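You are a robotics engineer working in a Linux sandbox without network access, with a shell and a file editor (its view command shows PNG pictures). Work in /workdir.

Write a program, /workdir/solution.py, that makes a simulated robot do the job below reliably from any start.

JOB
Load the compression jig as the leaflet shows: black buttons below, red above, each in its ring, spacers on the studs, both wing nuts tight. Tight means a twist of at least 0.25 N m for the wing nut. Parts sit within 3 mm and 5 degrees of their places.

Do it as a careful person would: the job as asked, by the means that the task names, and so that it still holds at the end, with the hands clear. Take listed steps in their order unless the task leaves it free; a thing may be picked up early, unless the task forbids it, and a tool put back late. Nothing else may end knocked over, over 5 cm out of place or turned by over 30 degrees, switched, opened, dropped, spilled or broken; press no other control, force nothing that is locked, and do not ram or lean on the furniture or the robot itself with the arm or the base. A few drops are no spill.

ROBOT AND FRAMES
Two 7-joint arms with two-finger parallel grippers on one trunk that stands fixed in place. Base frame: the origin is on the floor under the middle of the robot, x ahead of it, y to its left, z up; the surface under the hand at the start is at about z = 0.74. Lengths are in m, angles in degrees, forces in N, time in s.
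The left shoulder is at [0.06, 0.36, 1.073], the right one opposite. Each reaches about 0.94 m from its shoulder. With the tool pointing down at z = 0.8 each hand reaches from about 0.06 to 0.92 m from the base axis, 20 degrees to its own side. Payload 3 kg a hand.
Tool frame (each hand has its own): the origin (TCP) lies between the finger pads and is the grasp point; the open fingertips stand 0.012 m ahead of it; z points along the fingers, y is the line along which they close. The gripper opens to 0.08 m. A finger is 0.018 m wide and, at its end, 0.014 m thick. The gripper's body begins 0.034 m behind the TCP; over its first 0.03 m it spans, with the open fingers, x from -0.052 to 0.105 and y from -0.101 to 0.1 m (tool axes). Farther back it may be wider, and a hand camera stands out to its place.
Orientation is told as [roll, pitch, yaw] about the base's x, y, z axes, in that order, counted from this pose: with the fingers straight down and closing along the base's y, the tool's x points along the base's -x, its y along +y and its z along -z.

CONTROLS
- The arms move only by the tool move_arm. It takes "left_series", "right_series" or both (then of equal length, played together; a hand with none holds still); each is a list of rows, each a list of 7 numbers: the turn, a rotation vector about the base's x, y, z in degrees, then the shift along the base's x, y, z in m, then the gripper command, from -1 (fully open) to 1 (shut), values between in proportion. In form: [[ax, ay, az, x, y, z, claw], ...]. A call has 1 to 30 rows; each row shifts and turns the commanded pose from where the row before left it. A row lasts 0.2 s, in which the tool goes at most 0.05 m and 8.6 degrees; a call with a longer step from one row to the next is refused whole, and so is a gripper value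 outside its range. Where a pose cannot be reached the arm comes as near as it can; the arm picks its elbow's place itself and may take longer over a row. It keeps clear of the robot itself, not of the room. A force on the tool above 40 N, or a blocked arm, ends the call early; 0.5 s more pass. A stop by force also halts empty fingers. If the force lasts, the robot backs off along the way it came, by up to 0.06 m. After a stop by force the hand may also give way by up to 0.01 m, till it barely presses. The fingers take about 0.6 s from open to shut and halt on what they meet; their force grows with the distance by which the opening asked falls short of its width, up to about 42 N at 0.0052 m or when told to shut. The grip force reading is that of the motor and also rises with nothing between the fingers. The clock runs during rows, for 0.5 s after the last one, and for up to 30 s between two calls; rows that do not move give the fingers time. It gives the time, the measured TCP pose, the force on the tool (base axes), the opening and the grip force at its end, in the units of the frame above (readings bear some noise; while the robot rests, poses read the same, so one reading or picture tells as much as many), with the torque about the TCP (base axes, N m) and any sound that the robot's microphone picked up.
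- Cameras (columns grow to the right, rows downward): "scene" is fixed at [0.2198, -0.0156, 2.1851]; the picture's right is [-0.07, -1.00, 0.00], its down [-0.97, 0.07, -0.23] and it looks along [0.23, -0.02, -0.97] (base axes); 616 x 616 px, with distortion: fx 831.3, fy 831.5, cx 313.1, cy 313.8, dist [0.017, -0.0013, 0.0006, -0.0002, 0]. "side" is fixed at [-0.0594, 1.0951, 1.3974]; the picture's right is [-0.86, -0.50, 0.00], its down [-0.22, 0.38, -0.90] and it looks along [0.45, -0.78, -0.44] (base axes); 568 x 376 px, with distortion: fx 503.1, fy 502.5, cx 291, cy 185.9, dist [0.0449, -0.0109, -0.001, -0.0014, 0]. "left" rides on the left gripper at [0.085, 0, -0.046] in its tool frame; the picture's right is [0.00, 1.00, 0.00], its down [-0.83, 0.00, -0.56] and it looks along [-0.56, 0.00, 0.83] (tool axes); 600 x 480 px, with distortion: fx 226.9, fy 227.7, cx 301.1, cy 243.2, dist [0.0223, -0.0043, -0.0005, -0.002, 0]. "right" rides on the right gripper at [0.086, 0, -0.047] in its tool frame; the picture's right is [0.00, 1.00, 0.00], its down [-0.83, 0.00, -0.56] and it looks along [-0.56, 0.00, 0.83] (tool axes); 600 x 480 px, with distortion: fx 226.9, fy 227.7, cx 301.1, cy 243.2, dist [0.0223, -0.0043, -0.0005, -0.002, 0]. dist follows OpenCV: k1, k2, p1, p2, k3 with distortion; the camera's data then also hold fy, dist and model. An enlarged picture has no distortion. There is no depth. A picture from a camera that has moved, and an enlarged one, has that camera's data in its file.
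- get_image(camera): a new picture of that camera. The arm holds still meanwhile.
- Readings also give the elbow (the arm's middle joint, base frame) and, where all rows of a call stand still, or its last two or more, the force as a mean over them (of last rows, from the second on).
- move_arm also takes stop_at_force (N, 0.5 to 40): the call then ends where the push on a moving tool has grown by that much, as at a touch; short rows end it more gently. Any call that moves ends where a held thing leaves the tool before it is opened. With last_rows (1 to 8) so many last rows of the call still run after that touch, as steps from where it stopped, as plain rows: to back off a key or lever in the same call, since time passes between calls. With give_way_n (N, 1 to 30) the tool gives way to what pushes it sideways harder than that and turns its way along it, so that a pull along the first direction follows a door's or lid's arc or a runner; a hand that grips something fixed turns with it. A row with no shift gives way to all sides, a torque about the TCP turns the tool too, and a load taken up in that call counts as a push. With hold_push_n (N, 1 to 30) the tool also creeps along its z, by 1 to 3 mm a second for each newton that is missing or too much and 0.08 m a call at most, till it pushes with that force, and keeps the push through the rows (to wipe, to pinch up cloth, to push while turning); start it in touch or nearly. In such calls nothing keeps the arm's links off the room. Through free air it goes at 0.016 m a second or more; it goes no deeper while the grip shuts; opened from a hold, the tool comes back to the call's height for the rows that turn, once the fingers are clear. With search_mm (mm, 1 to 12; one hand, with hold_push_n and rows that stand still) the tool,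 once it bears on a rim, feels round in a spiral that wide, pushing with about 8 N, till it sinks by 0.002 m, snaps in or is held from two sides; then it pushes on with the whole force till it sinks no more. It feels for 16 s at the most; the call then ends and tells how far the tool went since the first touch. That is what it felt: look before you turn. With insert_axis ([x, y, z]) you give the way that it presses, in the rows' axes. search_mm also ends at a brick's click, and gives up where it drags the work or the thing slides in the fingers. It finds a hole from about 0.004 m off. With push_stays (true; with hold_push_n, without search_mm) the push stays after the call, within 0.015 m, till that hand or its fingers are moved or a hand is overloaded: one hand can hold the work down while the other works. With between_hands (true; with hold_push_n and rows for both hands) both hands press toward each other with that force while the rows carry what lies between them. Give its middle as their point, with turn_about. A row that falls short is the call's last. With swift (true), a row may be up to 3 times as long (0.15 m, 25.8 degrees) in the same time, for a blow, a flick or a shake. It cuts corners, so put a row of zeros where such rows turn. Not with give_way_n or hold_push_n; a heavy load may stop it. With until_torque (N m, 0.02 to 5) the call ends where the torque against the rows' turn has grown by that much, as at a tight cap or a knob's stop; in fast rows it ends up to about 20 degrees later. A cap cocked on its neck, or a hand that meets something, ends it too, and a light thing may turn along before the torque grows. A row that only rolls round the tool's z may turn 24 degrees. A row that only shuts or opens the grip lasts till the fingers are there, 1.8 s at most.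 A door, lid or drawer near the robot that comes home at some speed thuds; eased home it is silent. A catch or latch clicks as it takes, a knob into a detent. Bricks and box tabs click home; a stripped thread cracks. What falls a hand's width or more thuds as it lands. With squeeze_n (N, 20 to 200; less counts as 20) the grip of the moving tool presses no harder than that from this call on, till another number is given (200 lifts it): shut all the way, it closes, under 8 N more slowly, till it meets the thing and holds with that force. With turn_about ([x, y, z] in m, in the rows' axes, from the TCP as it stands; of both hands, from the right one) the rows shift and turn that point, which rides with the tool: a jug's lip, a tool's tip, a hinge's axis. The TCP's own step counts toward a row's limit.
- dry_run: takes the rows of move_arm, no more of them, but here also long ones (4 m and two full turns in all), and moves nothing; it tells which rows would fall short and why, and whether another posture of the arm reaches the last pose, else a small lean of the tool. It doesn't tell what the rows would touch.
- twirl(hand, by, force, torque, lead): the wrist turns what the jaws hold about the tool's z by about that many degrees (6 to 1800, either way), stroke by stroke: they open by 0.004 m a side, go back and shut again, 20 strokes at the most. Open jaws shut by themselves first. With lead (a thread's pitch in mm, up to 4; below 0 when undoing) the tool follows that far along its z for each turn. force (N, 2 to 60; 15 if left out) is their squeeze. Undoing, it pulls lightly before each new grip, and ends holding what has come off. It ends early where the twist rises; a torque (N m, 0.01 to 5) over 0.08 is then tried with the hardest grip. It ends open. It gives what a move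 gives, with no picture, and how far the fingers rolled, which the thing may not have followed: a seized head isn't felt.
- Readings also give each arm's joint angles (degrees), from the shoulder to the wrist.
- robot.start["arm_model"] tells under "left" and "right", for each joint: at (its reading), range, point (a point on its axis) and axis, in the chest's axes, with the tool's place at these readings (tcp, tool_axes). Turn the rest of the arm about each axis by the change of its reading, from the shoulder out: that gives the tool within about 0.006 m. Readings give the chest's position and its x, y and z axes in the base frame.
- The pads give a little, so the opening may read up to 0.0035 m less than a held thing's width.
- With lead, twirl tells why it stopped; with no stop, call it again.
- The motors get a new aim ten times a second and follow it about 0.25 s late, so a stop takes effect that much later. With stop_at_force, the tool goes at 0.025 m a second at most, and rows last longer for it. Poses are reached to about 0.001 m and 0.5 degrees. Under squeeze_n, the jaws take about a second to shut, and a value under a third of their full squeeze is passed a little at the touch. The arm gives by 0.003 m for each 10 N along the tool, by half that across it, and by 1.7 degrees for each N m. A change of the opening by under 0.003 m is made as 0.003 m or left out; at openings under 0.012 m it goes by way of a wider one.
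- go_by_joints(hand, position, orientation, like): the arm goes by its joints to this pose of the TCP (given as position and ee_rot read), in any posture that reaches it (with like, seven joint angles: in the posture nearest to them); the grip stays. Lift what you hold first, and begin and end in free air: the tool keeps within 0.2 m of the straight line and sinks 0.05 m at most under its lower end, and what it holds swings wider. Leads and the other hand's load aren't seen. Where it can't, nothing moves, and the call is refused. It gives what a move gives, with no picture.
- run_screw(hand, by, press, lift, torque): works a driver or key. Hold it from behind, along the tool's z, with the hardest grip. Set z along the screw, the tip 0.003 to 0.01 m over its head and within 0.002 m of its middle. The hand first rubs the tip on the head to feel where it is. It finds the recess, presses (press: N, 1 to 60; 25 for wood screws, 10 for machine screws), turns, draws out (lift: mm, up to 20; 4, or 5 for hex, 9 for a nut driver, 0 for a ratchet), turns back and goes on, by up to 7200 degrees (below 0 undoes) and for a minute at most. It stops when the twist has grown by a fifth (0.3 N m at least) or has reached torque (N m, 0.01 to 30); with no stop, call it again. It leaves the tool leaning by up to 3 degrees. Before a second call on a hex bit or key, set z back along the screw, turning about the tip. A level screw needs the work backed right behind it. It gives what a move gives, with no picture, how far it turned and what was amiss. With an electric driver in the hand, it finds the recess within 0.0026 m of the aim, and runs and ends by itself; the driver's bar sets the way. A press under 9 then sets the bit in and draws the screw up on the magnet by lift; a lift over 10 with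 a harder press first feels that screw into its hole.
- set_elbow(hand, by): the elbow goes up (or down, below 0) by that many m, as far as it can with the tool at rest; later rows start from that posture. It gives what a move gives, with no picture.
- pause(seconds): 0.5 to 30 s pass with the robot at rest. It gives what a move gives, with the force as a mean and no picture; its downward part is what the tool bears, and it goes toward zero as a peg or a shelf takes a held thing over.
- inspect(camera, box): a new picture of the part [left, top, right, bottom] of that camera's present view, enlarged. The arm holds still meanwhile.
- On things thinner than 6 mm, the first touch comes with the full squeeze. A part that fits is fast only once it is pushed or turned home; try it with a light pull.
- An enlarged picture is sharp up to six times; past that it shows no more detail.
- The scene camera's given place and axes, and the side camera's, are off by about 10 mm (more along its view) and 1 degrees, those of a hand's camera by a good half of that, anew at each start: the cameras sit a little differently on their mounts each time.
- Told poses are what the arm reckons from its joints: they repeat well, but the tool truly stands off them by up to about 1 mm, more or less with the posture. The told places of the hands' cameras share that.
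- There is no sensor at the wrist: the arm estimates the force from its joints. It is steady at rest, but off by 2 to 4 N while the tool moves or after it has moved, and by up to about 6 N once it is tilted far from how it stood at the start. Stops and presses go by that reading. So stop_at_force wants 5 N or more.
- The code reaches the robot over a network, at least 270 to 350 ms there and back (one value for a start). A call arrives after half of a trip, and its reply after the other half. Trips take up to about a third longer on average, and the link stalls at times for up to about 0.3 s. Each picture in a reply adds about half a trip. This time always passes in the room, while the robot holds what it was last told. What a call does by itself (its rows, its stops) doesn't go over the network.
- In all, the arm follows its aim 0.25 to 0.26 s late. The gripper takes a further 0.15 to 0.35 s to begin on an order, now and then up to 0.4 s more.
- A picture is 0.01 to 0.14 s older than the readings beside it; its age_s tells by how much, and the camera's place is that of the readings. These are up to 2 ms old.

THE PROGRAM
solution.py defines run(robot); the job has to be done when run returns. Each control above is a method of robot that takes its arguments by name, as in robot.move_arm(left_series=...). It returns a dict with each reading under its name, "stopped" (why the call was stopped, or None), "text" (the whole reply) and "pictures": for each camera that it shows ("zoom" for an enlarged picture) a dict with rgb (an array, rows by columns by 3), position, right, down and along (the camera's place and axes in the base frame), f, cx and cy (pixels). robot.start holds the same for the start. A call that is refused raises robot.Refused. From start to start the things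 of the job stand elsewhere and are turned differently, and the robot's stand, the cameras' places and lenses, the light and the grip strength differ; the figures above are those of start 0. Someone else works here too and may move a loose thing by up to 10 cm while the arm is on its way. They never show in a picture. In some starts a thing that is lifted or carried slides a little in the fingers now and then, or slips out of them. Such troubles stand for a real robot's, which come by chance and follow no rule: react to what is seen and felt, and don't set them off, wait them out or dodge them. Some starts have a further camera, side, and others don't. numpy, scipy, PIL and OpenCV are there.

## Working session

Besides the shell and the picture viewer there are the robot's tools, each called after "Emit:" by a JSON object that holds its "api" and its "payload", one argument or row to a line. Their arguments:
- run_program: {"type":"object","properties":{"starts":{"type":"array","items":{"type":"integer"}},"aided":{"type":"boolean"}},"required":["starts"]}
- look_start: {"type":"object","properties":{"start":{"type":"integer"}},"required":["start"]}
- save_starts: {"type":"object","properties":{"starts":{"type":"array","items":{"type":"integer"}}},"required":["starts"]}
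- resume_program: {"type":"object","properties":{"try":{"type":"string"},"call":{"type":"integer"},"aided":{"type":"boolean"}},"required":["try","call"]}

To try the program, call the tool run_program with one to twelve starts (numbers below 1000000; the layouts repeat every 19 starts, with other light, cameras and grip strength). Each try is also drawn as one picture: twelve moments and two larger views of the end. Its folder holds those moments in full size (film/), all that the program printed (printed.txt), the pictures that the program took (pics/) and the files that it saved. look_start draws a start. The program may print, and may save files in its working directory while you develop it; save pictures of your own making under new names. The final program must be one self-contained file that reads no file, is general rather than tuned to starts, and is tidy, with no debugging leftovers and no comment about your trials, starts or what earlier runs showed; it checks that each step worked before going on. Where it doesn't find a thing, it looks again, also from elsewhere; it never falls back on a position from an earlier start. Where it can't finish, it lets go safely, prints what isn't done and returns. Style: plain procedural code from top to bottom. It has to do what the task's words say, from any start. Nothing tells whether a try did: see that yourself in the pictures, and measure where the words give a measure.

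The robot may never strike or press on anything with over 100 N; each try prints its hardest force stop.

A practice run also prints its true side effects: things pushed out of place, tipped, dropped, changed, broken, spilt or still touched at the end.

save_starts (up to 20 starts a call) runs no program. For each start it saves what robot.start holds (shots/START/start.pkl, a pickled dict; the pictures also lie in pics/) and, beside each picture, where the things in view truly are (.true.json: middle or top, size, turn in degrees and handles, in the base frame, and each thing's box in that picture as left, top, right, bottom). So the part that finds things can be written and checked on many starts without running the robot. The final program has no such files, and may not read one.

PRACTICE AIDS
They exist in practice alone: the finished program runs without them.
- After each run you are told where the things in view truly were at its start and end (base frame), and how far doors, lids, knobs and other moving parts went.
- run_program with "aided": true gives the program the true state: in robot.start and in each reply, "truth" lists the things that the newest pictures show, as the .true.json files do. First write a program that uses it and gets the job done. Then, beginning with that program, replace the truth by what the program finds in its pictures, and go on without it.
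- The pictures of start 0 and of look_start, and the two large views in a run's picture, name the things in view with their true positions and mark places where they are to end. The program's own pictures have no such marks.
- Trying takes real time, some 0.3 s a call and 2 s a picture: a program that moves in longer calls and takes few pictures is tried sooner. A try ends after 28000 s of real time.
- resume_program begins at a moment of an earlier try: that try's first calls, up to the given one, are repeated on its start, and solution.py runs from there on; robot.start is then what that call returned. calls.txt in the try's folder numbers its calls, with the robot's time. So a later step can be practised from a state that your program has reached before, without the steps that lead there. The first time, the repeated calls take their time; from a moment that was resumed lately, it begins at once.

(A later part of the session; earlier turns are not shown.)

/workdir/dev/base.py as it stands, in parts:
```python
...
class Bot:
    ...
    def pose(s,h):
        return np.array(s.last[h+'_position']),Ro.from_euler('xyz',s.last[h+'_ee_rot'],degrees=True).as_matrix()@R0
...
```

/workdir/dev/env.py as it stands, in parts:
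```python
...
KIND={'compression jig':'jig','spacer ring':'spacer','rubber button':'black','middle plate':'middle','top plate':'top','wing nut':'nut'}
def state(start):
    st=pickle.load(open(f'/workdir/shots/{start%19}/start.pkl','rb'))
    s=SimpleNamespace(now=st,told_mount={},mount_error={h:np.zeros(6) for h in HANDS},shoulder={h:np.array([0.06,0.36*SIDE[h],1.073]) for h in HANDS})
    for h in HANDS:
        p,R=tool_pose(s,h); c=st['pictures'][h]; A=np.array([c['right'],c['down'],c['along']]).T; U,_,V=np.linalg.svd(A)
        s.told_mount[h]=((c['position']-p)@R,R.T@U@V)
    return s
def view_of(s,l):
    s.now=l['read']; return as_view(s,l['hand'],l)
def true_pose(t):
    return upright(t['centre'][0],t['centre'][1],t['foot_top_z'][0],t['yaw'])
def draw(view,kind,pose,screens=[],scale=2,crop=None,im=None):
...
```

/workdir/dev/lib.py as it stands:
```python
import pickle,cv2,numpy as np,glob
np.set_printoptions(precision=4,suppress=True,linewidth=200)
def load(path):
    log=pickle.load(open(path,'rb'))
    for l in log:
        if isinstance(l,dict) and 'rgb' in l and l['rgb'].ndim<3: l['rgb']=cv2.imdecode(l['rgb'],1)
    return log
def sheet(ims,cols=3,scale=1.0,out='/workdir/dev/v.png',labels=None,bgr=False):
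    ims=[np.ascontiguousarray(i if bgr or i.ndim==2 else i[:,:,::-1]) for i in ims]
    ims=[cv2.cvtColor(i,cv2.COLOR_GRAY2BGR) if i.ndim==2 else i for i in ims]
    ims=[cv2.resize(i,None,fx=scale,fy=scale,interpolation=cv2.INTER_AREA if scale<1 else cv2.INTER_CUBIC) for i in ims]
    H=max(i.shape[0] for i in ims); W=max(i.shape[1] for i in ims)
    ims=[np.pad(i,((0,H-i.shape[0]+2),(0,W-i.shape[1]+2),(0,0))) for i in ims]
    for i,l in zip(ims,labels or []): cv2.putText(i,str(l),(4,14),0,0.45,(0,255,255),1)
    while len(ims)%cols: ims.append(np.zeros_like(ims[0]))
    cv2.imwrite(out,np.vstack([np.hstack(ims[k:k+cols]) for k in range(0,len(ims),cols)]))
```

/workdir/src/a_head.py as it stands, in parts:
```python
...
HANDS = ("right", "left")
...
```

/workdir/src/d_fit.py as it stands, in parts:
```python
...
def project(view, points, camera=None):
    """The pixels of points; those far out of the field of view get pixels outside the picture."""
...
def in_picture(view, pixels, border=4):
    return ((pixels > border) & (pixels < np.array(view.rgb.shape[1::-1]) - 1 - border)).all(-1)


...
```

```bash
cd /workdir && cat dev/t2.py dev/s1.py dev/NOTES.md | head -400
```

```text
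exec(open('/workdir/dev/env.py').read())
np.set_printoptions(precision=2)
def observe(v,k,p,reach=2):
    pts,n,pa=seen_edges(v,k,p,[]); uv=project(v,spot(p,pts)); sz=pixel_size(v,p[0])
    off,c=nearest_edges(v,uv,n,pa,reach,0.0012/sz)
    return pts,n,pa,uv+n*off[:,None],np.clip(c/0.012-0.5,0,1)
stats={}
out={}
for st in (1,2,5,6,7,13):
  s=state(st); L=load(f'/workdir/runs/013_start{st}/log.pkl')
  for h in HANDS:
    V=[]
    for l in L:
        if not l['tag'].startswith('cal') or l['hand']!=h: continue
        t=[t for t in l['truth'] if t['name']==l['tag'][4:]][0]; k=KIND[t['name']]; v=view_of(s,l); P=true_pose(t)
        p,q=fit(v,k,[nudged(P,[0,0,z,0,0,a]) for a in(-3,0,3) for z in(-0.01,0,0.01)],[],[0.01,0.01,0.01,2,2,3],span=0.018,step=0.002)
        V.append((v,p,observe(v,k,p)))
    sig=np.r_[[0.006]*3,[0.6]*3,0.02,0.02,0.0001,0.001,0.001,5,np.tile([0.0003]*3+[0.1]*3,len(V))]
    def cams(x): return [nudged(nudged(v.told,x[:6]),x[12+6*i:18+6*i]) for i,(v,_,_) in enumerate(V)]
    def res(y):
        x=y*sig; T=nudged(P,x[6:12]); r=[y]
        for c,(v,p,(pts,n,pa,uv,w)) in zip(cams(x),V):
            r.append((((project(v,spot(T,pts),c)-uv)*n).sum(1)*w/0.5)[pa])
        return np.concatenate(r)
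    f=least_squares(res,np.zeros(len(sig)),loss='soft_l1'); x=f.x*sig
    print(st,h,k,'mount',x[:3]*1e3,x[3:6],'T',x[6:8]*1e3,x[11].round(2),'rms px %.2f'%(np.std(f.fun[len(sig):])*0.5),'per',np.abs(x[12:].reshape(-1,6)).max(0)*[1e3,1e3,1e3,1,1,1])
    out[st,h]=x[:6]; T=nudged(P,x[6:12])
    for c,(v,p,_) in zip(cams(x),V):
        v.camera=c
        pts,n,pa,uv,w=observe(v,k,T,4); uv0=project(v,spot(T,pts))
        for p_,n_,pa_,u,u0,w_ in zip(pts,n,pa,uv,uv0,w):
            if w_<0.9: continue
            X,Y,Z=p_; dx=X-np.sign(X)*0.0665; r=np.hypot(dx,Y)
            eye=(c[0]-T[0])@T[1]
            if pa_: cx=0.035*round(X/0.035); d=np.array([X-cx,Y,0]); key='ring'
            elif r<0.0052: d=np.array([dx,Y,0]); key='stud r%.0f z%s'%(r*1e3,'%.0f'%(Z*1e3) if min(abs(Z-np.array([0.008,0.018,0.071,0.073])))<1e-5 else ('low' if Z<0.052 else 'thread'))
            else:
                long=abs(abs(Y)-(0.035 if k=='jig' else 0.024))<1e-6; d=np.array([0,Y,0] if long else [X,0,0])
                if min(abs(Z-np.array([0,0.002,0.008,0.018])))>1e-5: continue
                key=('long' if long else 'short')+' z%.0f'%(Z*1e3)+(' facing' if (eye-p_)@d>0 else ' away')
            d=d/np.linalg.norm(d); g=(project(v,spot(T,p_+1e-4*d))-u0)@n_/1e-4
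            if abs(g)>500: stats.setdefault((k,key),[]).append((u-u0)@n_/g*1e3)
pickle.dump(out,open('/workdir/dev/mounts.pkl','wb'))
for k in sorted(stats): print(k,len(stats[k]),np.percentile(stats[k],[10,25,50,75,90]))
import pickle
def run(robot):
    s=SimpleNamespace(robot=robot,now=robot.start,opening={h:0.08 for h in HANDS},shoulder={h:np.array([0.06,0.36*SIDE[h],1.073]) for h in HANDS})
    log=[]
    def pic(h,tag,box=None):
        r=order(s,'get_image',camera=h) if box is None else order(s,'inspect',camera=h,box=box)
        p=r['pictures'][h if box is None else 'zoom']
        log.append(dict(p,rgb=cv2.imencode('.png',p['rgb'])[1],tag=tag,hand=h,truth=r['truth'],read={k:v for k,v in s.now.items() if k not in('pictures','text','truth')}))
        return r['truth']
    def go(h,st):
        r=move(s,h,st); p,y,t=stance(s,h); q=s.now[h+'_joint angles']
        e=np.linalg.norm(p-st[-1][0])
        drift=wrap(SIDE[h]*wrist_turn(s,h,p,y)-45-q[6])
        print(h,np.round(st[-1][0],3),round(st[-1][1]),'err %.1f'%(e*1e3),'yawerr %.1f'%wrap(y-st[-1][1]),'spare %.3f'%spare_reach(s,h,*st[-1]),q,'drift %.0f'%drift,r or '')
    things={}
    def note(tr):
        for t in tr: things[(t['name'],round(t['centre'][0],2),round(t['centre'][1],2))]=t
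    note(robot.start['truth'])
    park=lambda h:go(h,[(np.array([0.36,0.5*SIDE[h],1.03]),0,0)])
    park('left')
    for h in HANDS:
        for x,y in ((0.42,0.33),(0.68,0.36),(0.62,0.05)):
            go(h,[(np.array([x,y*SIDE[h],1.08]),0,25)]); note(pic(h,'survey'))
        T=list(things.values())
        c=[t for t in T if t['name'] in('compression jig','middle plate')]
        t=min(c,key=lambda t:np.linalg.norm(np.array(t['centre'])-s.shoulder[h])); P=np.array(t['centre'])
        az=heading(P-s.shoulder[h])
        for k,off in ((-120,0.03),(-40,-0.03),(40,0.03),(120,-0.03)):
            yaw=az-45*SIDE[h]+k; p=np.array([P[0],P[1],TRAVEL_Z])+off*np.array([-np.sin(np.radians(az)),np.cos(np.radians(az)),0])
            go(h,[(p,yaw,0)]); pic(h,'cal '+t['name'],[120,60,480,348])
        for t in T:
            P=np.array(t['centre'])
            if t['name'] in('plate rest','compression jig','leaflet') or (P[1]<0.1)!=(h=='right'): continue
            az=heading(P-s.shoulder[h]); yaw=az+np.random.uniform(-60,60); p=np.array([P[0],P[1],BENCH+0.095])
            while spare_reach(s,h,p,yaw)<0.005 and np.linalg.norm(p-s.shoulder[h])>0.6: p=p-0.01*np.array([np.cos(np.radians(az)),np.sin(np.radians(az)),0])
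            if P[0]>0.72: yaw=0
            p0=stance(s,h); 
            go(h,[(np.array([*p0[0][:2],TRAVEL_Z]),p0[1],0),(np.array([*p[:2],TRAVEL_Z]),yaw,0),(p,yaw,0)])
            pic(h,'look %s %.3f %.3f'%(t['name'],P[0],P[1]),[150,120,450,360] if 'plate' not in t['name'] else None)
        p0=stance(s,h); go(h,[(np.array([*p0[0][:2],0.95]),p0[1],0)]); park(h)
    pickle.dump(log,open('log.pkl','wb'))cat: dev/NOTES.md: No such file or directory
```

```bash
cd /workdir && head -60 dev/overview.txt
```

```text
== start 0 ['scene', 'right', 'left', 'side'] L [0.5456, 0.3263, 1.0514] [0.1, 0.1, 0.0] R [0.5797, -0.1711, 1.042] [0.0, -0.2, 0.1] chest [0.0, -0.0001, 1.0731] scene [ 0.2198 -0.0156  2.1851] 831.3 (616, 616, 3) 226.9 (480, 600, 3)
    compression jig [0.568, 0.0, 0.776] [0.18, 0.07, 0.073] -90.0 0 [0.74, 0.813]
    middle plate [0.554, 0.252, 0.758] [0.166, 0.048, 0.008] -108.0 0 [0.754, 0.762]
    plate rest [0.592, 0.24, 0.747] [0.102, 0.15, 0.014] -108.0 0 [0.74, 0.754]
    rubber button [0.443, 0.035, 0.746] [0.029, 0.029, 0.012] 162.0 0 [0.74, 0.752]
    rubber button [0.476, -0.139, 0.746] [0.029, 0.029, 0.012] 69.0 0 [0.74, 0.752]
    rubber button [0.564, -0.408, 0.746] [0.029, 0.029, 0.012] -111.0 0 [0.74, 0.752]
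    rubber button [0.624, -0.404, 0.746] [0.029, 0.029, 0.012] 157.0 0 [0.74, 0.752]
    rubber button [0.653, -0.019, 0.746] [0.029, 0.029, 0.012] 79.0 0 [0.74, 0.752]
    rubber button [0.705, 0.053, 0.746] [0.029, 0.029, 0.012] 174.0 0 [0.74, 0.752]
    spacer ring [0.436, 0.317, 0.745] [0.022, 0.022, 0.009] -177.0 0 [0.74, 0.749]
    spacer ring [0.471, 0.454, 0.745] [0.022, 0.022, 0.009] 112.0 0 [0.74, 0.749]
    spacer ring [0.652, 0.491, 0.745] [0.022, 0.022, 0.009] -90.0 0 [0.74, 0.749]
    spacer ring [0.698, 0.102, 0.745] [0.022, 0.022, 0.009] -150.0 0 [0.74, 0.749]
    top plate [0.63, 0.228, 0.758] [0.166, 0.048, 0.008] -108.0 0 [0.754, 0.762]
    wing nut [0.481, -0.205, 0.75] [0.042, 0.018, 0.021] -50.0 0 [0.74, 0.761]
    wing nut [0.655, -0.102, 0.75] [0.042, 0.018, 0.021] 50.0 0 [0.74, 0.761]
== start 1 ['scene', 'right', 'left', 'side'] L [0.5083, 0.255, 0.993] [0.0, 0.0, 0.0] R [0.5072, -0.1938, 1.0923] [0.0, 0.0, -0.1] chest [-0.0002, -0.0, 1.0731] scene [ 0.4897 -0.0777  1.875 ] 630.1 (616, 616, 3) 226.9 (480, 600, 3)
    compression jig [0.642, 0.038, 0.776] [0.18, 0.07, 0.073] -1.0 0 [0.74, 0.813]
    middle plate [0.768, 0.211, 0.758] [0.166, 0.048, 0.008] -106.0 0 [0.754, 0.762]
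    plate rest [0.806, 0.2, 0.747] [0.102, 0.15, 0.014] -106.0 0 [0.74, 0.754]
    rubber button [0.64, -0.278, 0.746] [0.029, 0.029, 0.012] -111.0 0 [0.74, 0.752]
    rubber button [0.712, -0.131, 0.746] [0.029, 0.029, 0.012] 56.0 0 [0.74, 0.752]
    rubber button [0.724, -0.464, 0.746] [0.029, 0.029, 0.012] -52.0 0 [0.74, 0.752]
    rubber button [0.735, -0.187, 0.746] [0.029, 0.029, 0.012] 22.0 0 [0.74, 0.752]
    rubber button [0.768, -0.097, 0.746] [0.029, 0.029, 0.012] -54.0 0 [0.74, 0.752]
    rubber button [0.859, 0.055, 0.746] [0.029, 0.029, 0.012] -73.0 0 [0.74, 0.752]
    spacer ring [0.612, 0.355, 0.745] [0.022, 0.022, 0.009] -124.0 0 [0.74, 0.749]
    spacer ring [0.685, 0.293, 0.745] [0.022, 0.022, 0.009] -141.0 0 [0.74, 0.749]
    spacer ring [0.768, 0.348, 0.745] [0.022, 0.022, 0.009] 55.0 0 [0.74, 0.749]
    spacer ring [0.878, 0.436, 0.745] [0.022, 0.022, 0.009] 120.0 0 [0.74, 0.749]
    top plate [0.844, 0.189, 0.758] [0.166, 0.048, 0.008] -106.0 0 [0.754, 0.762]
    wing nut [0.834, -0.106, 0.75] [0.042, 0.018, 0.021] -15.0 0 [0.74, 0.761]
    wing nut [0.84, -0.333, 0.75] [0.042, 0.018, 0.021] 64.0 0 [0.74, 0.761]
== start 2 ['scene', 'right', 'left', 'side'] L [0.6149, 0.2585, 0.9935] [0.0, 0.0, 0.0] R [0.6087, -0.2726, 1.0585] [0.0, 0.0, 0.0] chest [0.0001, -0.0, 1.0731] scene [0.7154 0.0922 1.8066] 544.9 (616, 616, 3) 226.9 (480, 600, 3)
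    compression jig [0.6, 0.024, 0.776] [0.18, 0.07, 0.073] 179.0 0 [0.74, 0.813]
    middle plate [0.719, 0.207, 0.758] [0.166, 0.048, 0.008] -94.0 0 [0.754, 0.762]
    plate rest [0.759, 0.204, 0.747] [0.102, 0.15, 0.014] -94.0 0 [0.74, 0.754]
    rubber button [0.509, -0.088, 0.746] [0.029, 0.029, 0.012] 81.0 0 [0.74, 0.752]
    rubber button [0.533, -0.379, 0.746] [0.029, 0.029, 0.012] 23.0 0 [0.74, 0.752]
    rubber button [0.592, -0.085, 0.746] [0.029, 0.029, 0.012] -84.0 0 [0.74, 0.752]
    rubber button [0.623, 0.176, 0.746] [0.029, 0.029, 0.012] -143.0 0 [0.74, 0.752]
    rubber button [0.701, -0.394, 0.746] [0.029, 0.029, 0.012] -57.0 0 [0.74, 0.752]
    rubber button [0.777, 0.023, 0.746] [0.029, 0.029, 0.012] -170.0 0 [0.74, 0.752]
    spacer ring [0.619, 0.257, 0.745] [0.022, 0.022, 0.009] 99.0 0 [0.74, 0.749]
    spacer ring [0.659, 0.34, 0.745] [0.022, 0.022, 0.009] 154.0 0 [0.74, 0.749]
    spacer ring [0.741, 0.394, 0.745] [0.022, 0.022, 0.009] 64.0 0 [0.74, 0.749]
    spacer ring [0.883, 0.13, 0.745] [0.022, 0.022, 0.009] 17.0 0 [0.74, 0.749]
    top plate [0.799, 0.201, 0.758] [0.166, 0.048, 0.008] -94.0 0 [0.754, 0.762]
    wing nut [0.733, -0.123, 0.75] [0.042, 0.018, 0.021] -170.0 0 [0.74, 0.761]
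    wing nut [0.84, -0.225, 0.75] [0.042, 0.018, 0.021] -159.0 0 [0.74, 0.761]
== start 3 ['scene', 'right', 'left', 'side'] L [0.5515, 0.2992, 1.0563] [0.0, -0.1, 0.0] R [0.6224, -0.2517, 1.0896] [0.0, 0.0, -0.1] chest [-0.0002, -0.0001, 1.073] scene [0.0096 0.0795 2.122 ] 767.6 (616, 616, 3) 226.9 (480, 600, 3)
    compression jig [0.505, -0.008, 0.776] [0.18, 0.07, 0.073] 10.0 0 [0.74, 0.813]
    middle plate [0.548, 0.183, 0.758] [0.166, 0.048, 0.008] -89.0 0 [0.754, 0.762]
    plate rest [0.588, 0.184, 0.747] [0.102, 0.15, 0.014] -89.0 0 [0.74, 0.754]
    rubber button [0.376, -0.159, 0.746] [0.029, 0.029, 0.012] -152.0 0 [0.74, 0.752]
    rubber button [0.485, 0.087, 0.746] [0.029, 0.029, 0.012] -164.0 0 [0.74, 0.752]
    rubber button [0.519, -0.487, 0.746] [0.029, 0.029, 0.012] 159.0 0 [0.74, 0.752]
    rubber button [0.538, -0.341, 0.746] [0.029, 0.029, 0.012] 172.0 0 [0.74, 0.752]
    rubber button [0.602, -0.385, 0.746] [0.029, 0.029, 0.012] -102.0 0 [0.74, 0.752]
```

View /workdir/start0/pics/000_scene.png

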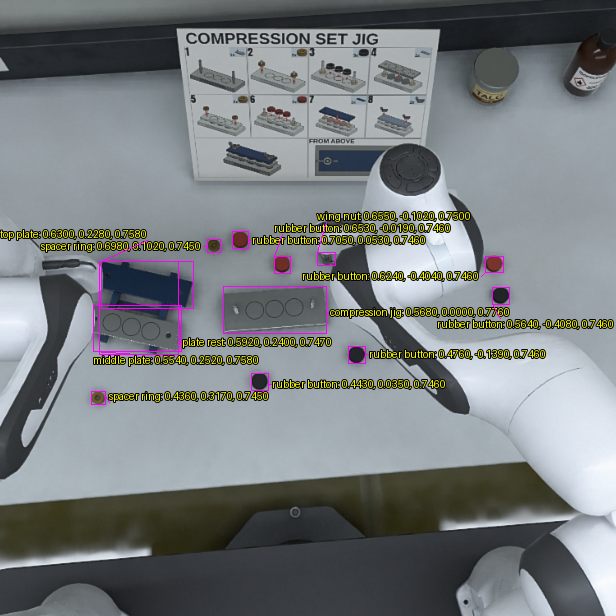

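```bash
cd /workdir && cat > dev/t3.py <<'E'
exec(open('/workdir/dev/env.py').read())
ims=[]
for st in (1,2):
    L=load(f'/workdir/runs/013_start{st}/log.pkl')
    ims+=[l['rgb'] for l in L if l['tag']=='survey']
sheet(ims,3,0.75)
E
python3 dev/t3.py
```

```text
(no output)
```

View /workdir/dev/v.png

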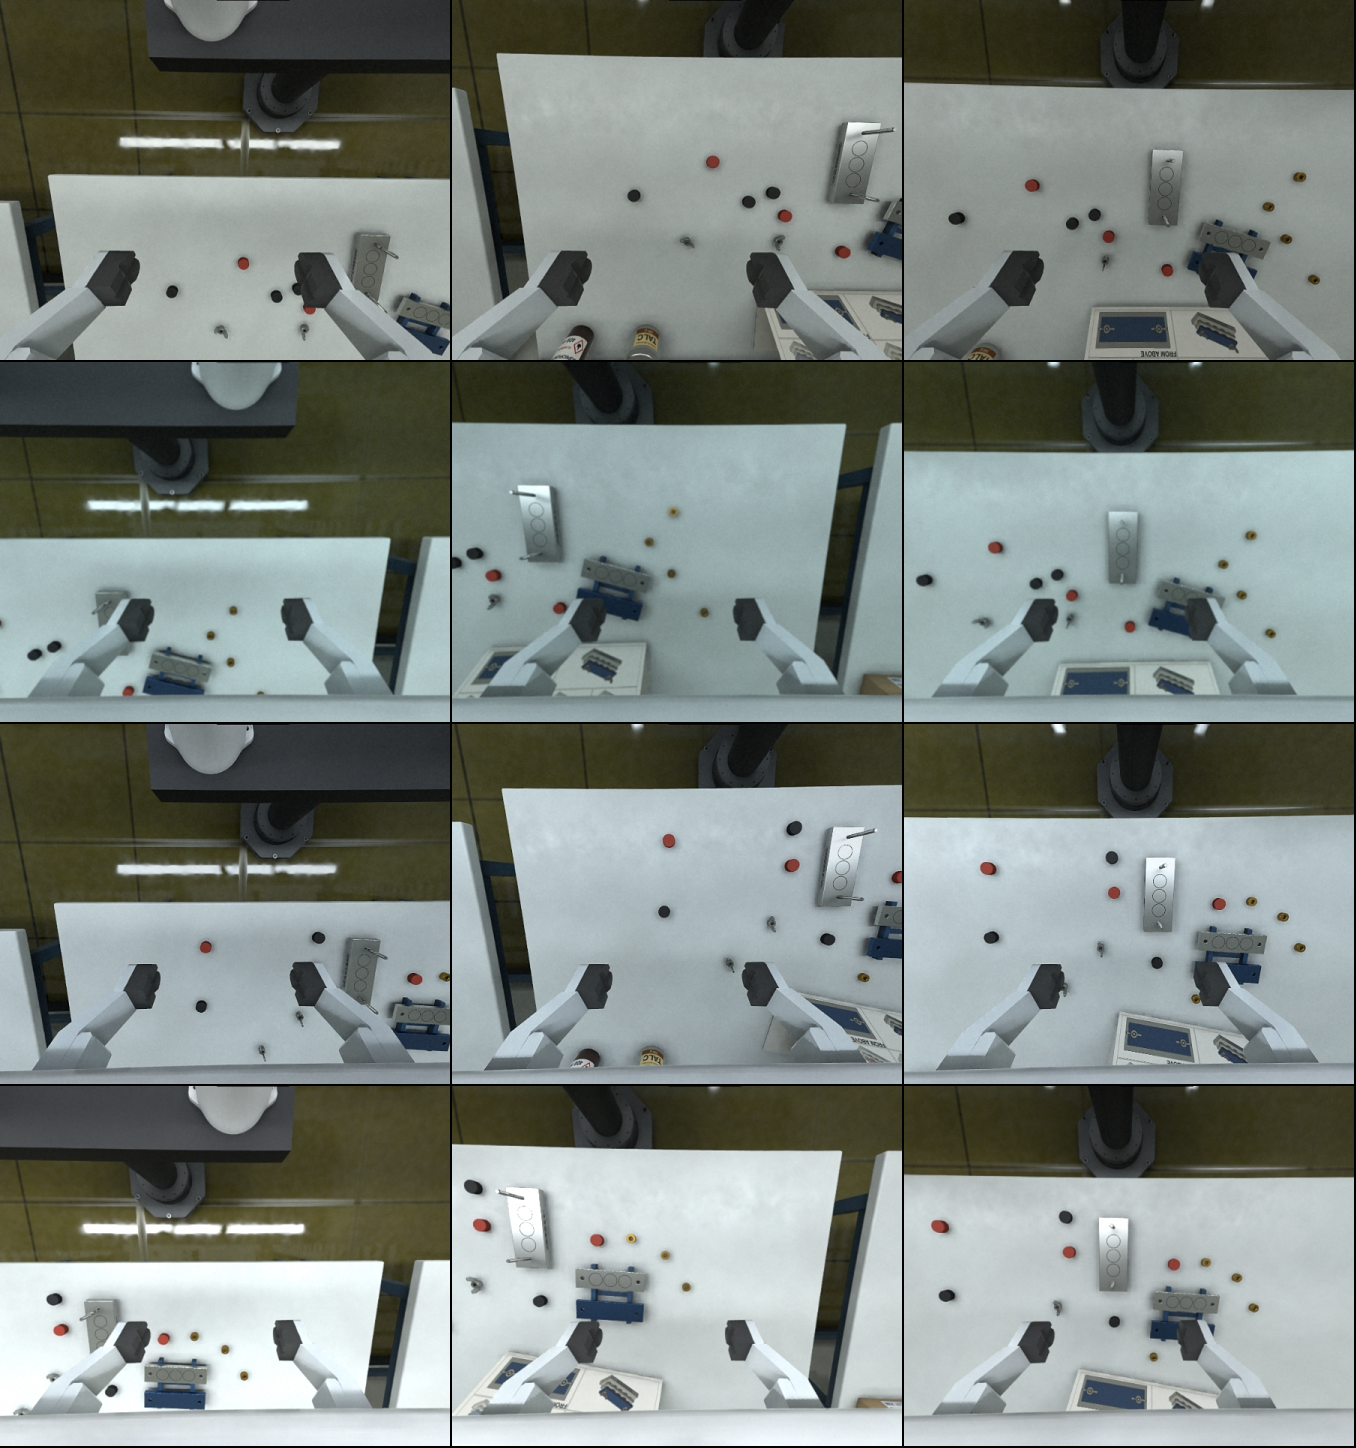

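```bash
cd /workdir && python3 - <<'E'
import pickle,numpy as np,json,glob
import matplotlib
E
python3 - <<'E'
import pickle,numpy as np,json,glob
for st in range(19):
    T={}
    for f in glob.glob(f'/workdir/shots/{st}/pics/*.true.json'):
        j=json.load(open(f))
        j=j if isinstance(j,list) else j.get('things',j)
        for t in j: T[(t['name'],tuple(np.round(t['centre'][:2],3)))]=t
    s=pickle.load(open(f'/workdir/shots/{st}/start.pkl','rb'))
    print(st,len(T),list(s['pictures']),[ (k[0][:3],k[1],t['yaw']) for k,t in T.items() if k[0] in('compression jig','middle plate','top plate')].__repr__().replace('np.float64',''))
E
```

```text
0 16 ['scene', 'right', 'left', 'side'] [('com', ((0.568), (0.0)), -90.0), ('mid', ((0.554), (0.252)), -108.0), ('top', ((0.63), (0.228)), -108.0)]
1 16 ['scene', 'right', 'left', 'side'] [('com', ((0.642), (0.038)), -1.0), ('mid', ((0.768), (0.211)), -106.0), ('top', ((0.844), (0.189)), -106.0)]
2 16 ['scene', 'right', 'left', 'side'] [('com', ((0.6), (0.024)), 179.0), ('mid', ((0.719), (0.207)), -94.0), ('top', ((0.799), (0.201)), -94.0)]
3 16 ['scene', 'right', 'left', 'side'] [('com', ((0.505), (-0.008)), 10.0), ('mid', ((0.548), (0.183)), -89.0), ('top', ((0.628), (0.185)), -89.0)]
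4 16 ['scene', 'right', 'left', 'side'] [('com', ((0.518), (0.0)), -90.0), ('mid', ((0.466), (0.279)), -114.0), ('top', ((0.539), (0.247)), -114.0)]
5 16 ['scene', 'right', 'left', 'side'] [('com', ((0.567), (0.012)), -85.0), ('mid', ((0.708), (0.232)), -105.0), ('top', ((0.786), (0.211)), -105.0)]
6 16 ['scene', 'right', 'left', 'side'] [('com', ((0.547), (-0.058)), -77.0), ('mid', ((0.552), (0.173)), -91.0), ('top', ((0.632), (0.172)), -91.0)]
7 16 ['scene', 'right', 'left', 'side'] [('com', ((0.659), (-0.129)), -136.0), ('mid', ((0.715), (0.128)), -89.0), ('top', ((0.795), (0.129)), -89.0)]
8 16 ['scene', 'right', 'left', 'side'] [('com', ((0.686), (0.068)), -61.0), ('mid', ((0.613), (0.265)), -90.0), ('top', ((0.693), (0.265)), -90.0)]
9 16 ['scene', 'right', 'left', 'side'] [('com', ((0.448), (-0.281)), -29.0), ('mid', ((0.529), (0.157)), -97.0), ('top', ((0.608), (0.147)), -97.0)]
10 16 ['scene', 'right', 'left', 'side'] [('com', ((0.531), (0.015)), 8.0), ('mid', ((0.543), (0.189)), -81.0), ('top', ((0.622), (0.202)), -81.0)]
11 16 ['scene', 'right', 'left', 'side'] [('com', ((0.543), (-0.199)), 57.0), ('mid', ((0.623), (0.088)), -71.0), ('top', ((0.699), (0.114)), -71.0)]
12 16 ['scene', 'right', 'left', 'side'] [('com', ((0.553), (-0.128)), 41.0), ('mid', ((0.661), (0.116)), -81.0), ('top', ((0.74), (0.129)), -81.0)]
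13 16 ['scene', 'right', 'left', 'side'] [('com', ((0.4), (0.094)), 165.0), ('mid', ((0.565), (0.242)), -71.0), ('top', ((0.64), (0.267)), -71.0)]
14 16 ['scene', 'right', 'left', 'side'] [('com', ((0.609), (-0.181)), -178.0), ('mid', ((0.652), (0.136)), -92.0), ('top', ((0.732), (0.134)), -92.0)]
15 15 ['scene', 'right', 'left', 'side'] [('com', ((0.718), (0.0)), -90.0), ('mid', ((0.772), (0.23)), -66.0), ('top', ((0.846), (0.262)), -66.0)]
16 16 ['scene', 'right', 'left', 'side'] [('com', ((0.639), (-0.189)), -79.0), ('mid', ((0.583), (0.096)), -96.0), ('top', ((0.663), (0.088)), -96.0)]
17 16 ['scene', 'right', 'left', 'side'] [('com', ((0.622), (-0.069)), -23.0), ('mid', ((0.706), (0.17)), -80.0), ('top', ((0.785), (0.184)), -80.0)]
18 16 ['scene', 'right', 'left', 'side'] [('com', ((0.552), (0.004)), -14.0), ('mid', ((0.552), (0.278)), -89.0), ('top', ((0.632), (0.279)), -89.0)]Traceback (most recent call last):
  File "<stdin>", line 2, in <module>
ModuleNotFoundError: No module named 'matplotlib'
```

```bash
cd /workdir && cat > dev/t3.py <<'E'
exec(open('/workdir/dev/env.py').read())
np.set_printoptions(precision=2)
M=pickle.load(open('dev/mounts.pkl','rb'))
crops=[]
for st in (1,2,5,6,7,13):
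    s=state(st); s.mount_error={h:M[st,h] for h in HANDS}
    L=load(f'/workdir/runs/013_start{st}/log.pkl')
    for l in L:
        if l['tag'].startswith('look') and 'plate' not in l['tag'] and st in (1,2,7):
            crops.append(cv2.resize(l['rgb'][140:340,200:400],(120,120),interpolation=cv2.INTER_AREA))
        if l['tag']!='survey': continue
        v=view_of(s,l)
        for t in l['truth']:
            if t['name'] in('spacer ring','wing nut') and st in (1,2,7):
                u=project(v,np.array(t['centre'])).astype(int)
                if in_picture(v,u,16) and len(crops)<200 and np.random.rand()<0.3: crops.append(cv2.resize(l['rgb'][u[1]-15:u[1]+15,u[0]-15:u[0]+15],(120,120),interpolation=cv2.INTER_CUBIC))
sheet(crops[:84],12,1)
E
python3 dev/t3.py
python3 - <<'E'
import json,glob,numpy as np
names=set()
for f in glob.glob('/workdir/shots/*/pics/*.true.json'):
    j=json.load(open(f)); j=j if isinstance(j,list) else j.get('things',j)
    names|={t['name'] for t in j}
print(names)
E
```

```text
{'plate rest', 'wing nut', 'spacer ring', 'compression jig', 'rubber button', 'top plate', 'middle plate'}
```

View /workdir/dev/v.png

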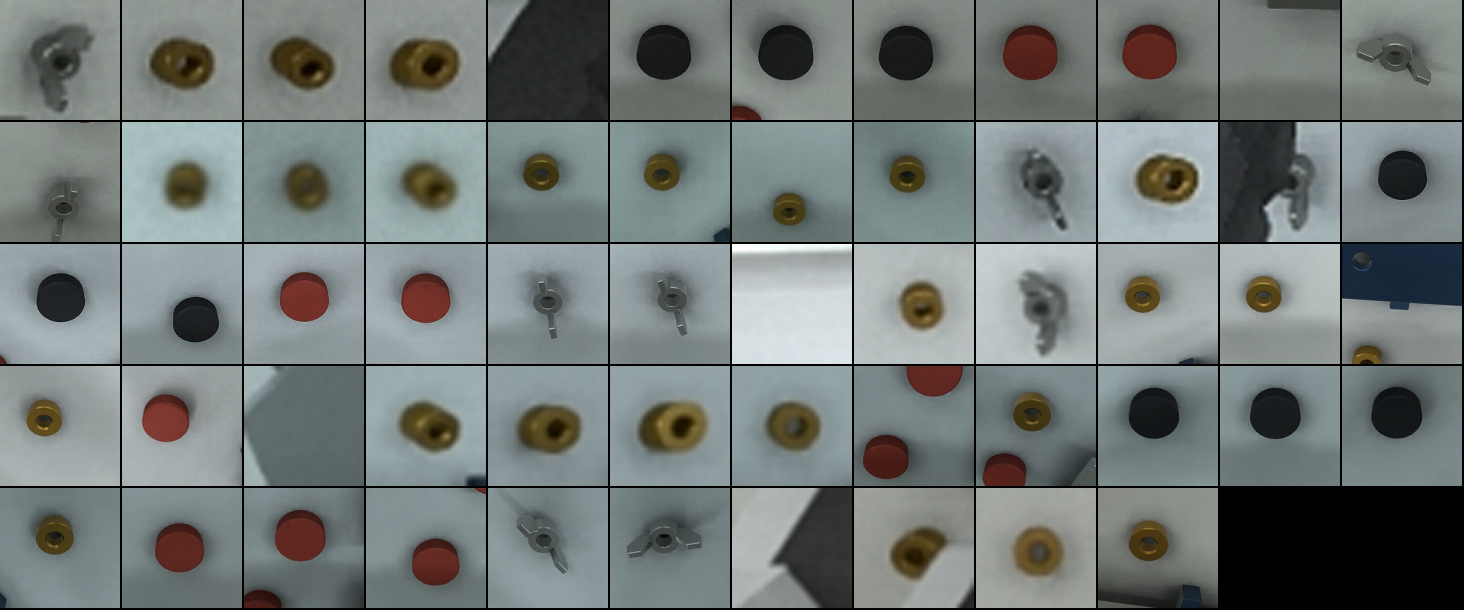

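```bash
cd /workdir && cp src/b_arm.py dev/b_arm_old.py && cat > src/a_head.py <<'E'
"""Loads the compression jig in the leaflet's order: spacers, black buttons, middle plate,
spacers, red buttons, top plate, wing nuts.

Lengths are in m and angles in degrees. Things are found with the hand cameras: first as
blobs on a map of the bench, then exactly, by fitting their shapes' edges to close pictures.
"""
from itertools import product
from types import SimpleNamespace

import cv2
import numpy as np
from scipy.optimize import least_squares
from scipy.spatial import ConvexHull
from scipy.spatial.transform import Rotation

BENCH = 0.74
TRAVEL_Z = BENCH + 0.115
UP = np.array([0.0, 0.0, 1.0])
HANDS = ("right", "left")
SIDE = {"right": -1, "left": 1}
FINGERS_DOWN = np.diag([-1.0, 1.0, -1.0])
E
cat > src/b_arm.py <<'E'


# ---------------------------------------------------------------- moving the arms
# A stance is the tool's x, y, z, roll, tilt and yaw. A positive tilt raises the hand's camera.

def turn(degrees):
    return Rotation.from_rotvec(np.radians(degrees)).as_matrix()


def wrap(angle, period=360.0):
    return (angle + period / 2) % period - period / 2


def heading(vector):
    return np.degrees(np.arctan2(vector[1], vector[0]))


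def towards(angle):
    return np.array([np.cos(np.radians(angle)), np.sin(np.radians(angle)), 0.0])


def apart(a, b):
    """The level distance between two places."""
    return np.hypot(a[0] - b[0], a[1] - b[1])


def order(s, name, **arguments):
    reply = getattr(s.robot, name)(**arguments)
    if "left_position" in reply:
        s.now = reply
    return reply


def stance_of(s, hand):
    return np.r_[s.now[hand + "_position"], s.now[hand + "_ee_rot"]]


def tool_pose(stance):
    return stance[:3], Rotation.from_euler("xyz", stance[3:], degrees=True).as_matrix() @ FINGERS_DOWN


def stance_for(pose):
    return np.r_[pose[0], Rotation.from_matrix(pose[1] @ FINGERS_DOWN).as_euler("xyz", degrees=True)]


def at_height(stance, z):
    return np.r_[stance[:2], z, stance[3:]]


def easy_yaw(s, hand, place):
    """The yaw at which the last joint stands in the middle of its range."""
    return heading(place[:3] - s.shoulder[hand]) - 45 * SIDE[hand]


def wrist_turn(s, hand, stance):
    return wrap(stance[5] - easy_yaw(s, hand, stance))


def spare_reach(s, hand, stance):
    """How far the arm is from being fully stretched or folded; below 0 where it cannot get there."""
    finger = tool_pose(stance)[1][:, 2]
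    to_wrist = stance[:3] - 0.207 * finger - s.shoulder[hand]
    along = to_wrist @ finger
    span = np.hypot(along, np.linalg.norm(to_wrist - along * finger) - 0.088)
    return min(0.714 - span, span - 0.24)


def reachable(s, hand, stance):
    return abs(wrist_turn(s, hand, stance)) <= 140 and spare_reach(s, hand, stance) >= 0


def within_reach(s, hand, stance):
    """The stance, shifted toward the middle of the arm's reach as far as it needs."""
    stance = np.array(stance, float)
    while spare_reach(s, hand, stance) < 0 and abs(apart(stance, s.shoulder[hand]) - 0.55) > 0.01:
        outward = towards(heading(stance[:3] - s.shoulder[hand]))
        stance[:3] += 0.004 * outward * np.sign(0.55 - apart(stance, s.shoulder[hand]))
    return stance


def between(s, hand, a, b, step):
    """The stances from a to b, a row apart, with the wrist turning the way its range allows."""
    change = b - a
    change[5] = wrap(easy_yaw(s, hand, b) - easy_yaw(s, hand, a)) + wrist_turn(s, hand, b) - wrist_turn(s, hand, a)
    count = int(max(np.linalg.norm(change[:3]) / step, np.abs(change[3:]).sum() / 8)) + 1
    return [a + change * k / count for k in range(1, count + 1)]


def play(s, hand, rows, **options):
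    """Plays rows of turn and shift at the hand's present opening; tells why it stopped, if it did."""
    claw = 1 - s.opening[hand] / 0.04
    for first in range(0, len(rows), 30):
        series = [[*map(float, row), claw] for row in rows[first:first + 30]]
        reply = order(s, "move_arm", **{hand + "_series": series}, **options)
        if reply["stopped"]:
            return reply["stopped"]
    return None


def move(s, hand, stances, step=0.045, **options):
    """Goes through the stances in straight legs; tells why it stopped, if it did."""
    last, rows = stance_of(s, hand), []
    position, axes = tool_pose(last)
    for target in stances:
        for last in between(s, hand, last, target, step):
            shift, next_axes = np.round(last[:3] - position, 4), tool_pose(last)[1]
            rows.append([*Rotation.from_matrix(next_axes @ axes.T).as_rotvec(degrees=True), *shift])
            position, axes = position + shift, next_axes
    return play(s, hand, rows + [np.zeros(6)], **options)


def settle(s, hand, target):
    """Makes a short move and corrects what is left of it; tells why it stopped, if it did."""
    for _ in range(3):
        off = target - stance_of(s, hand)
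        if np.linalg.norm(off[:3]) < 0.0003 and np.abs(wrap(off[3:])).max() < 0.25:
            break
        stopped = move(s, hand, [target], step=0.02)
        if stopped:
            return stopped
    return None


def travel(s, hand, target, step=0.04):
    """Rises, crosses over everything on the bench and comes down to the target."""
    here = stance_of(s, hand)
    start, end = (at_height(stance, max(stance[2], TRAVEL_Z)) for stance in (here, target))
    crossing = [within_reach(s, hand, stance) for stance in between(s, hand, start, end, step)]
    return move(s, hand, [start] * int(here[2] < TRAVEL_Z - 0.002) + crossing + [target] * int(target[2] < TRAVEL_Z))


def set_jaws(s, hand, opening):
    """Opens or shuts the jaws and tells the opening that they came to."""
    s.opening[hand] = opening
    play(s, hand, [np.zeros(6)] * 2)
    return s.now[hand + "_width"]


def park(s, hand):
    place = np.array([0.36, 0.6 * SIDE[hand], 1.05])
    if np.linalg.norm(stance_of(s, hand)[:3] - place) > 0.02:
        travel(s, hand, np.r_[place, 0, 0, easy_yaw(s, hand, place)])


def make_way(s, hand):
    """Parks the other arm."""
    park(s, HANDS[hand == HANDS[0]])
E
python3 - <<'E'
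import re
p='/workdir/dev/env.py'; t=open(p).read()
t=t.replace("p,R=tool_pose(s,h)","p,R=tool_pose(stance_of(s,h))")
open(p,'w').write(t)
E
cat > dev/t4.py <<'E'
exec(open('/workdir/dev/env.py').read())
M=pickle.load(open('dev/mounts.pkl','rb'))
ims=[]
for st in (2,7,5):
    s=state(st); s.mount_error={h:M[st,h] for h in HANDS}
    L=load(f'/workdir/runs/013_start{st}/log.pkl')
    for l in L:
        if l['tag'].startswith('look wing') or (l['tag'].startswith('look top') and st!=5):
            v=view_of(s,l); x,y=map(float,l['tag'].split()[-2:])
            t=min(l['truth'],key=lambda t:np.hypot(t['centre'][0]-x,t['centre'][1]-y)); k=KIND[t['name']]
            p,q=fit(v,k,[true_pose(t)],[],[0.005,0.005,0.0003,0.3,0.3,5])
            print(st,k,(p[0]-true_pose(t)[0])*1e3,q)
            if k=='nut': ims.append(draw(v,k,p,scale=4,crop=180))
            else: ims.append(cv2.resize(l['rgb'][100:400,150:450],(360,360)))
sheet(ims,4,1)
E
python3 dev/t4.py
```

```text
2 nut [-1.2716 -0.1473 -0.0133] 0.7995235
2 nut [-1.7558  0.8734 -0.0143] 0.8044124
2 top [-0.0322  1.369  -0.2381] 0.8695652
7 nut [-0.5355 -0.017  -0.0063] 0.83400726
7 nut [ 0.4639  0.9419 -0.0104] 0.79072696
7 top [-0.5848  1.6636 -0.2298] 0.76679844
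5 nut [-0.5383  0.083   0.0074] 0.78825116
5 nut [ 0.243  -0.0339  0.0056] 0.8573254
```

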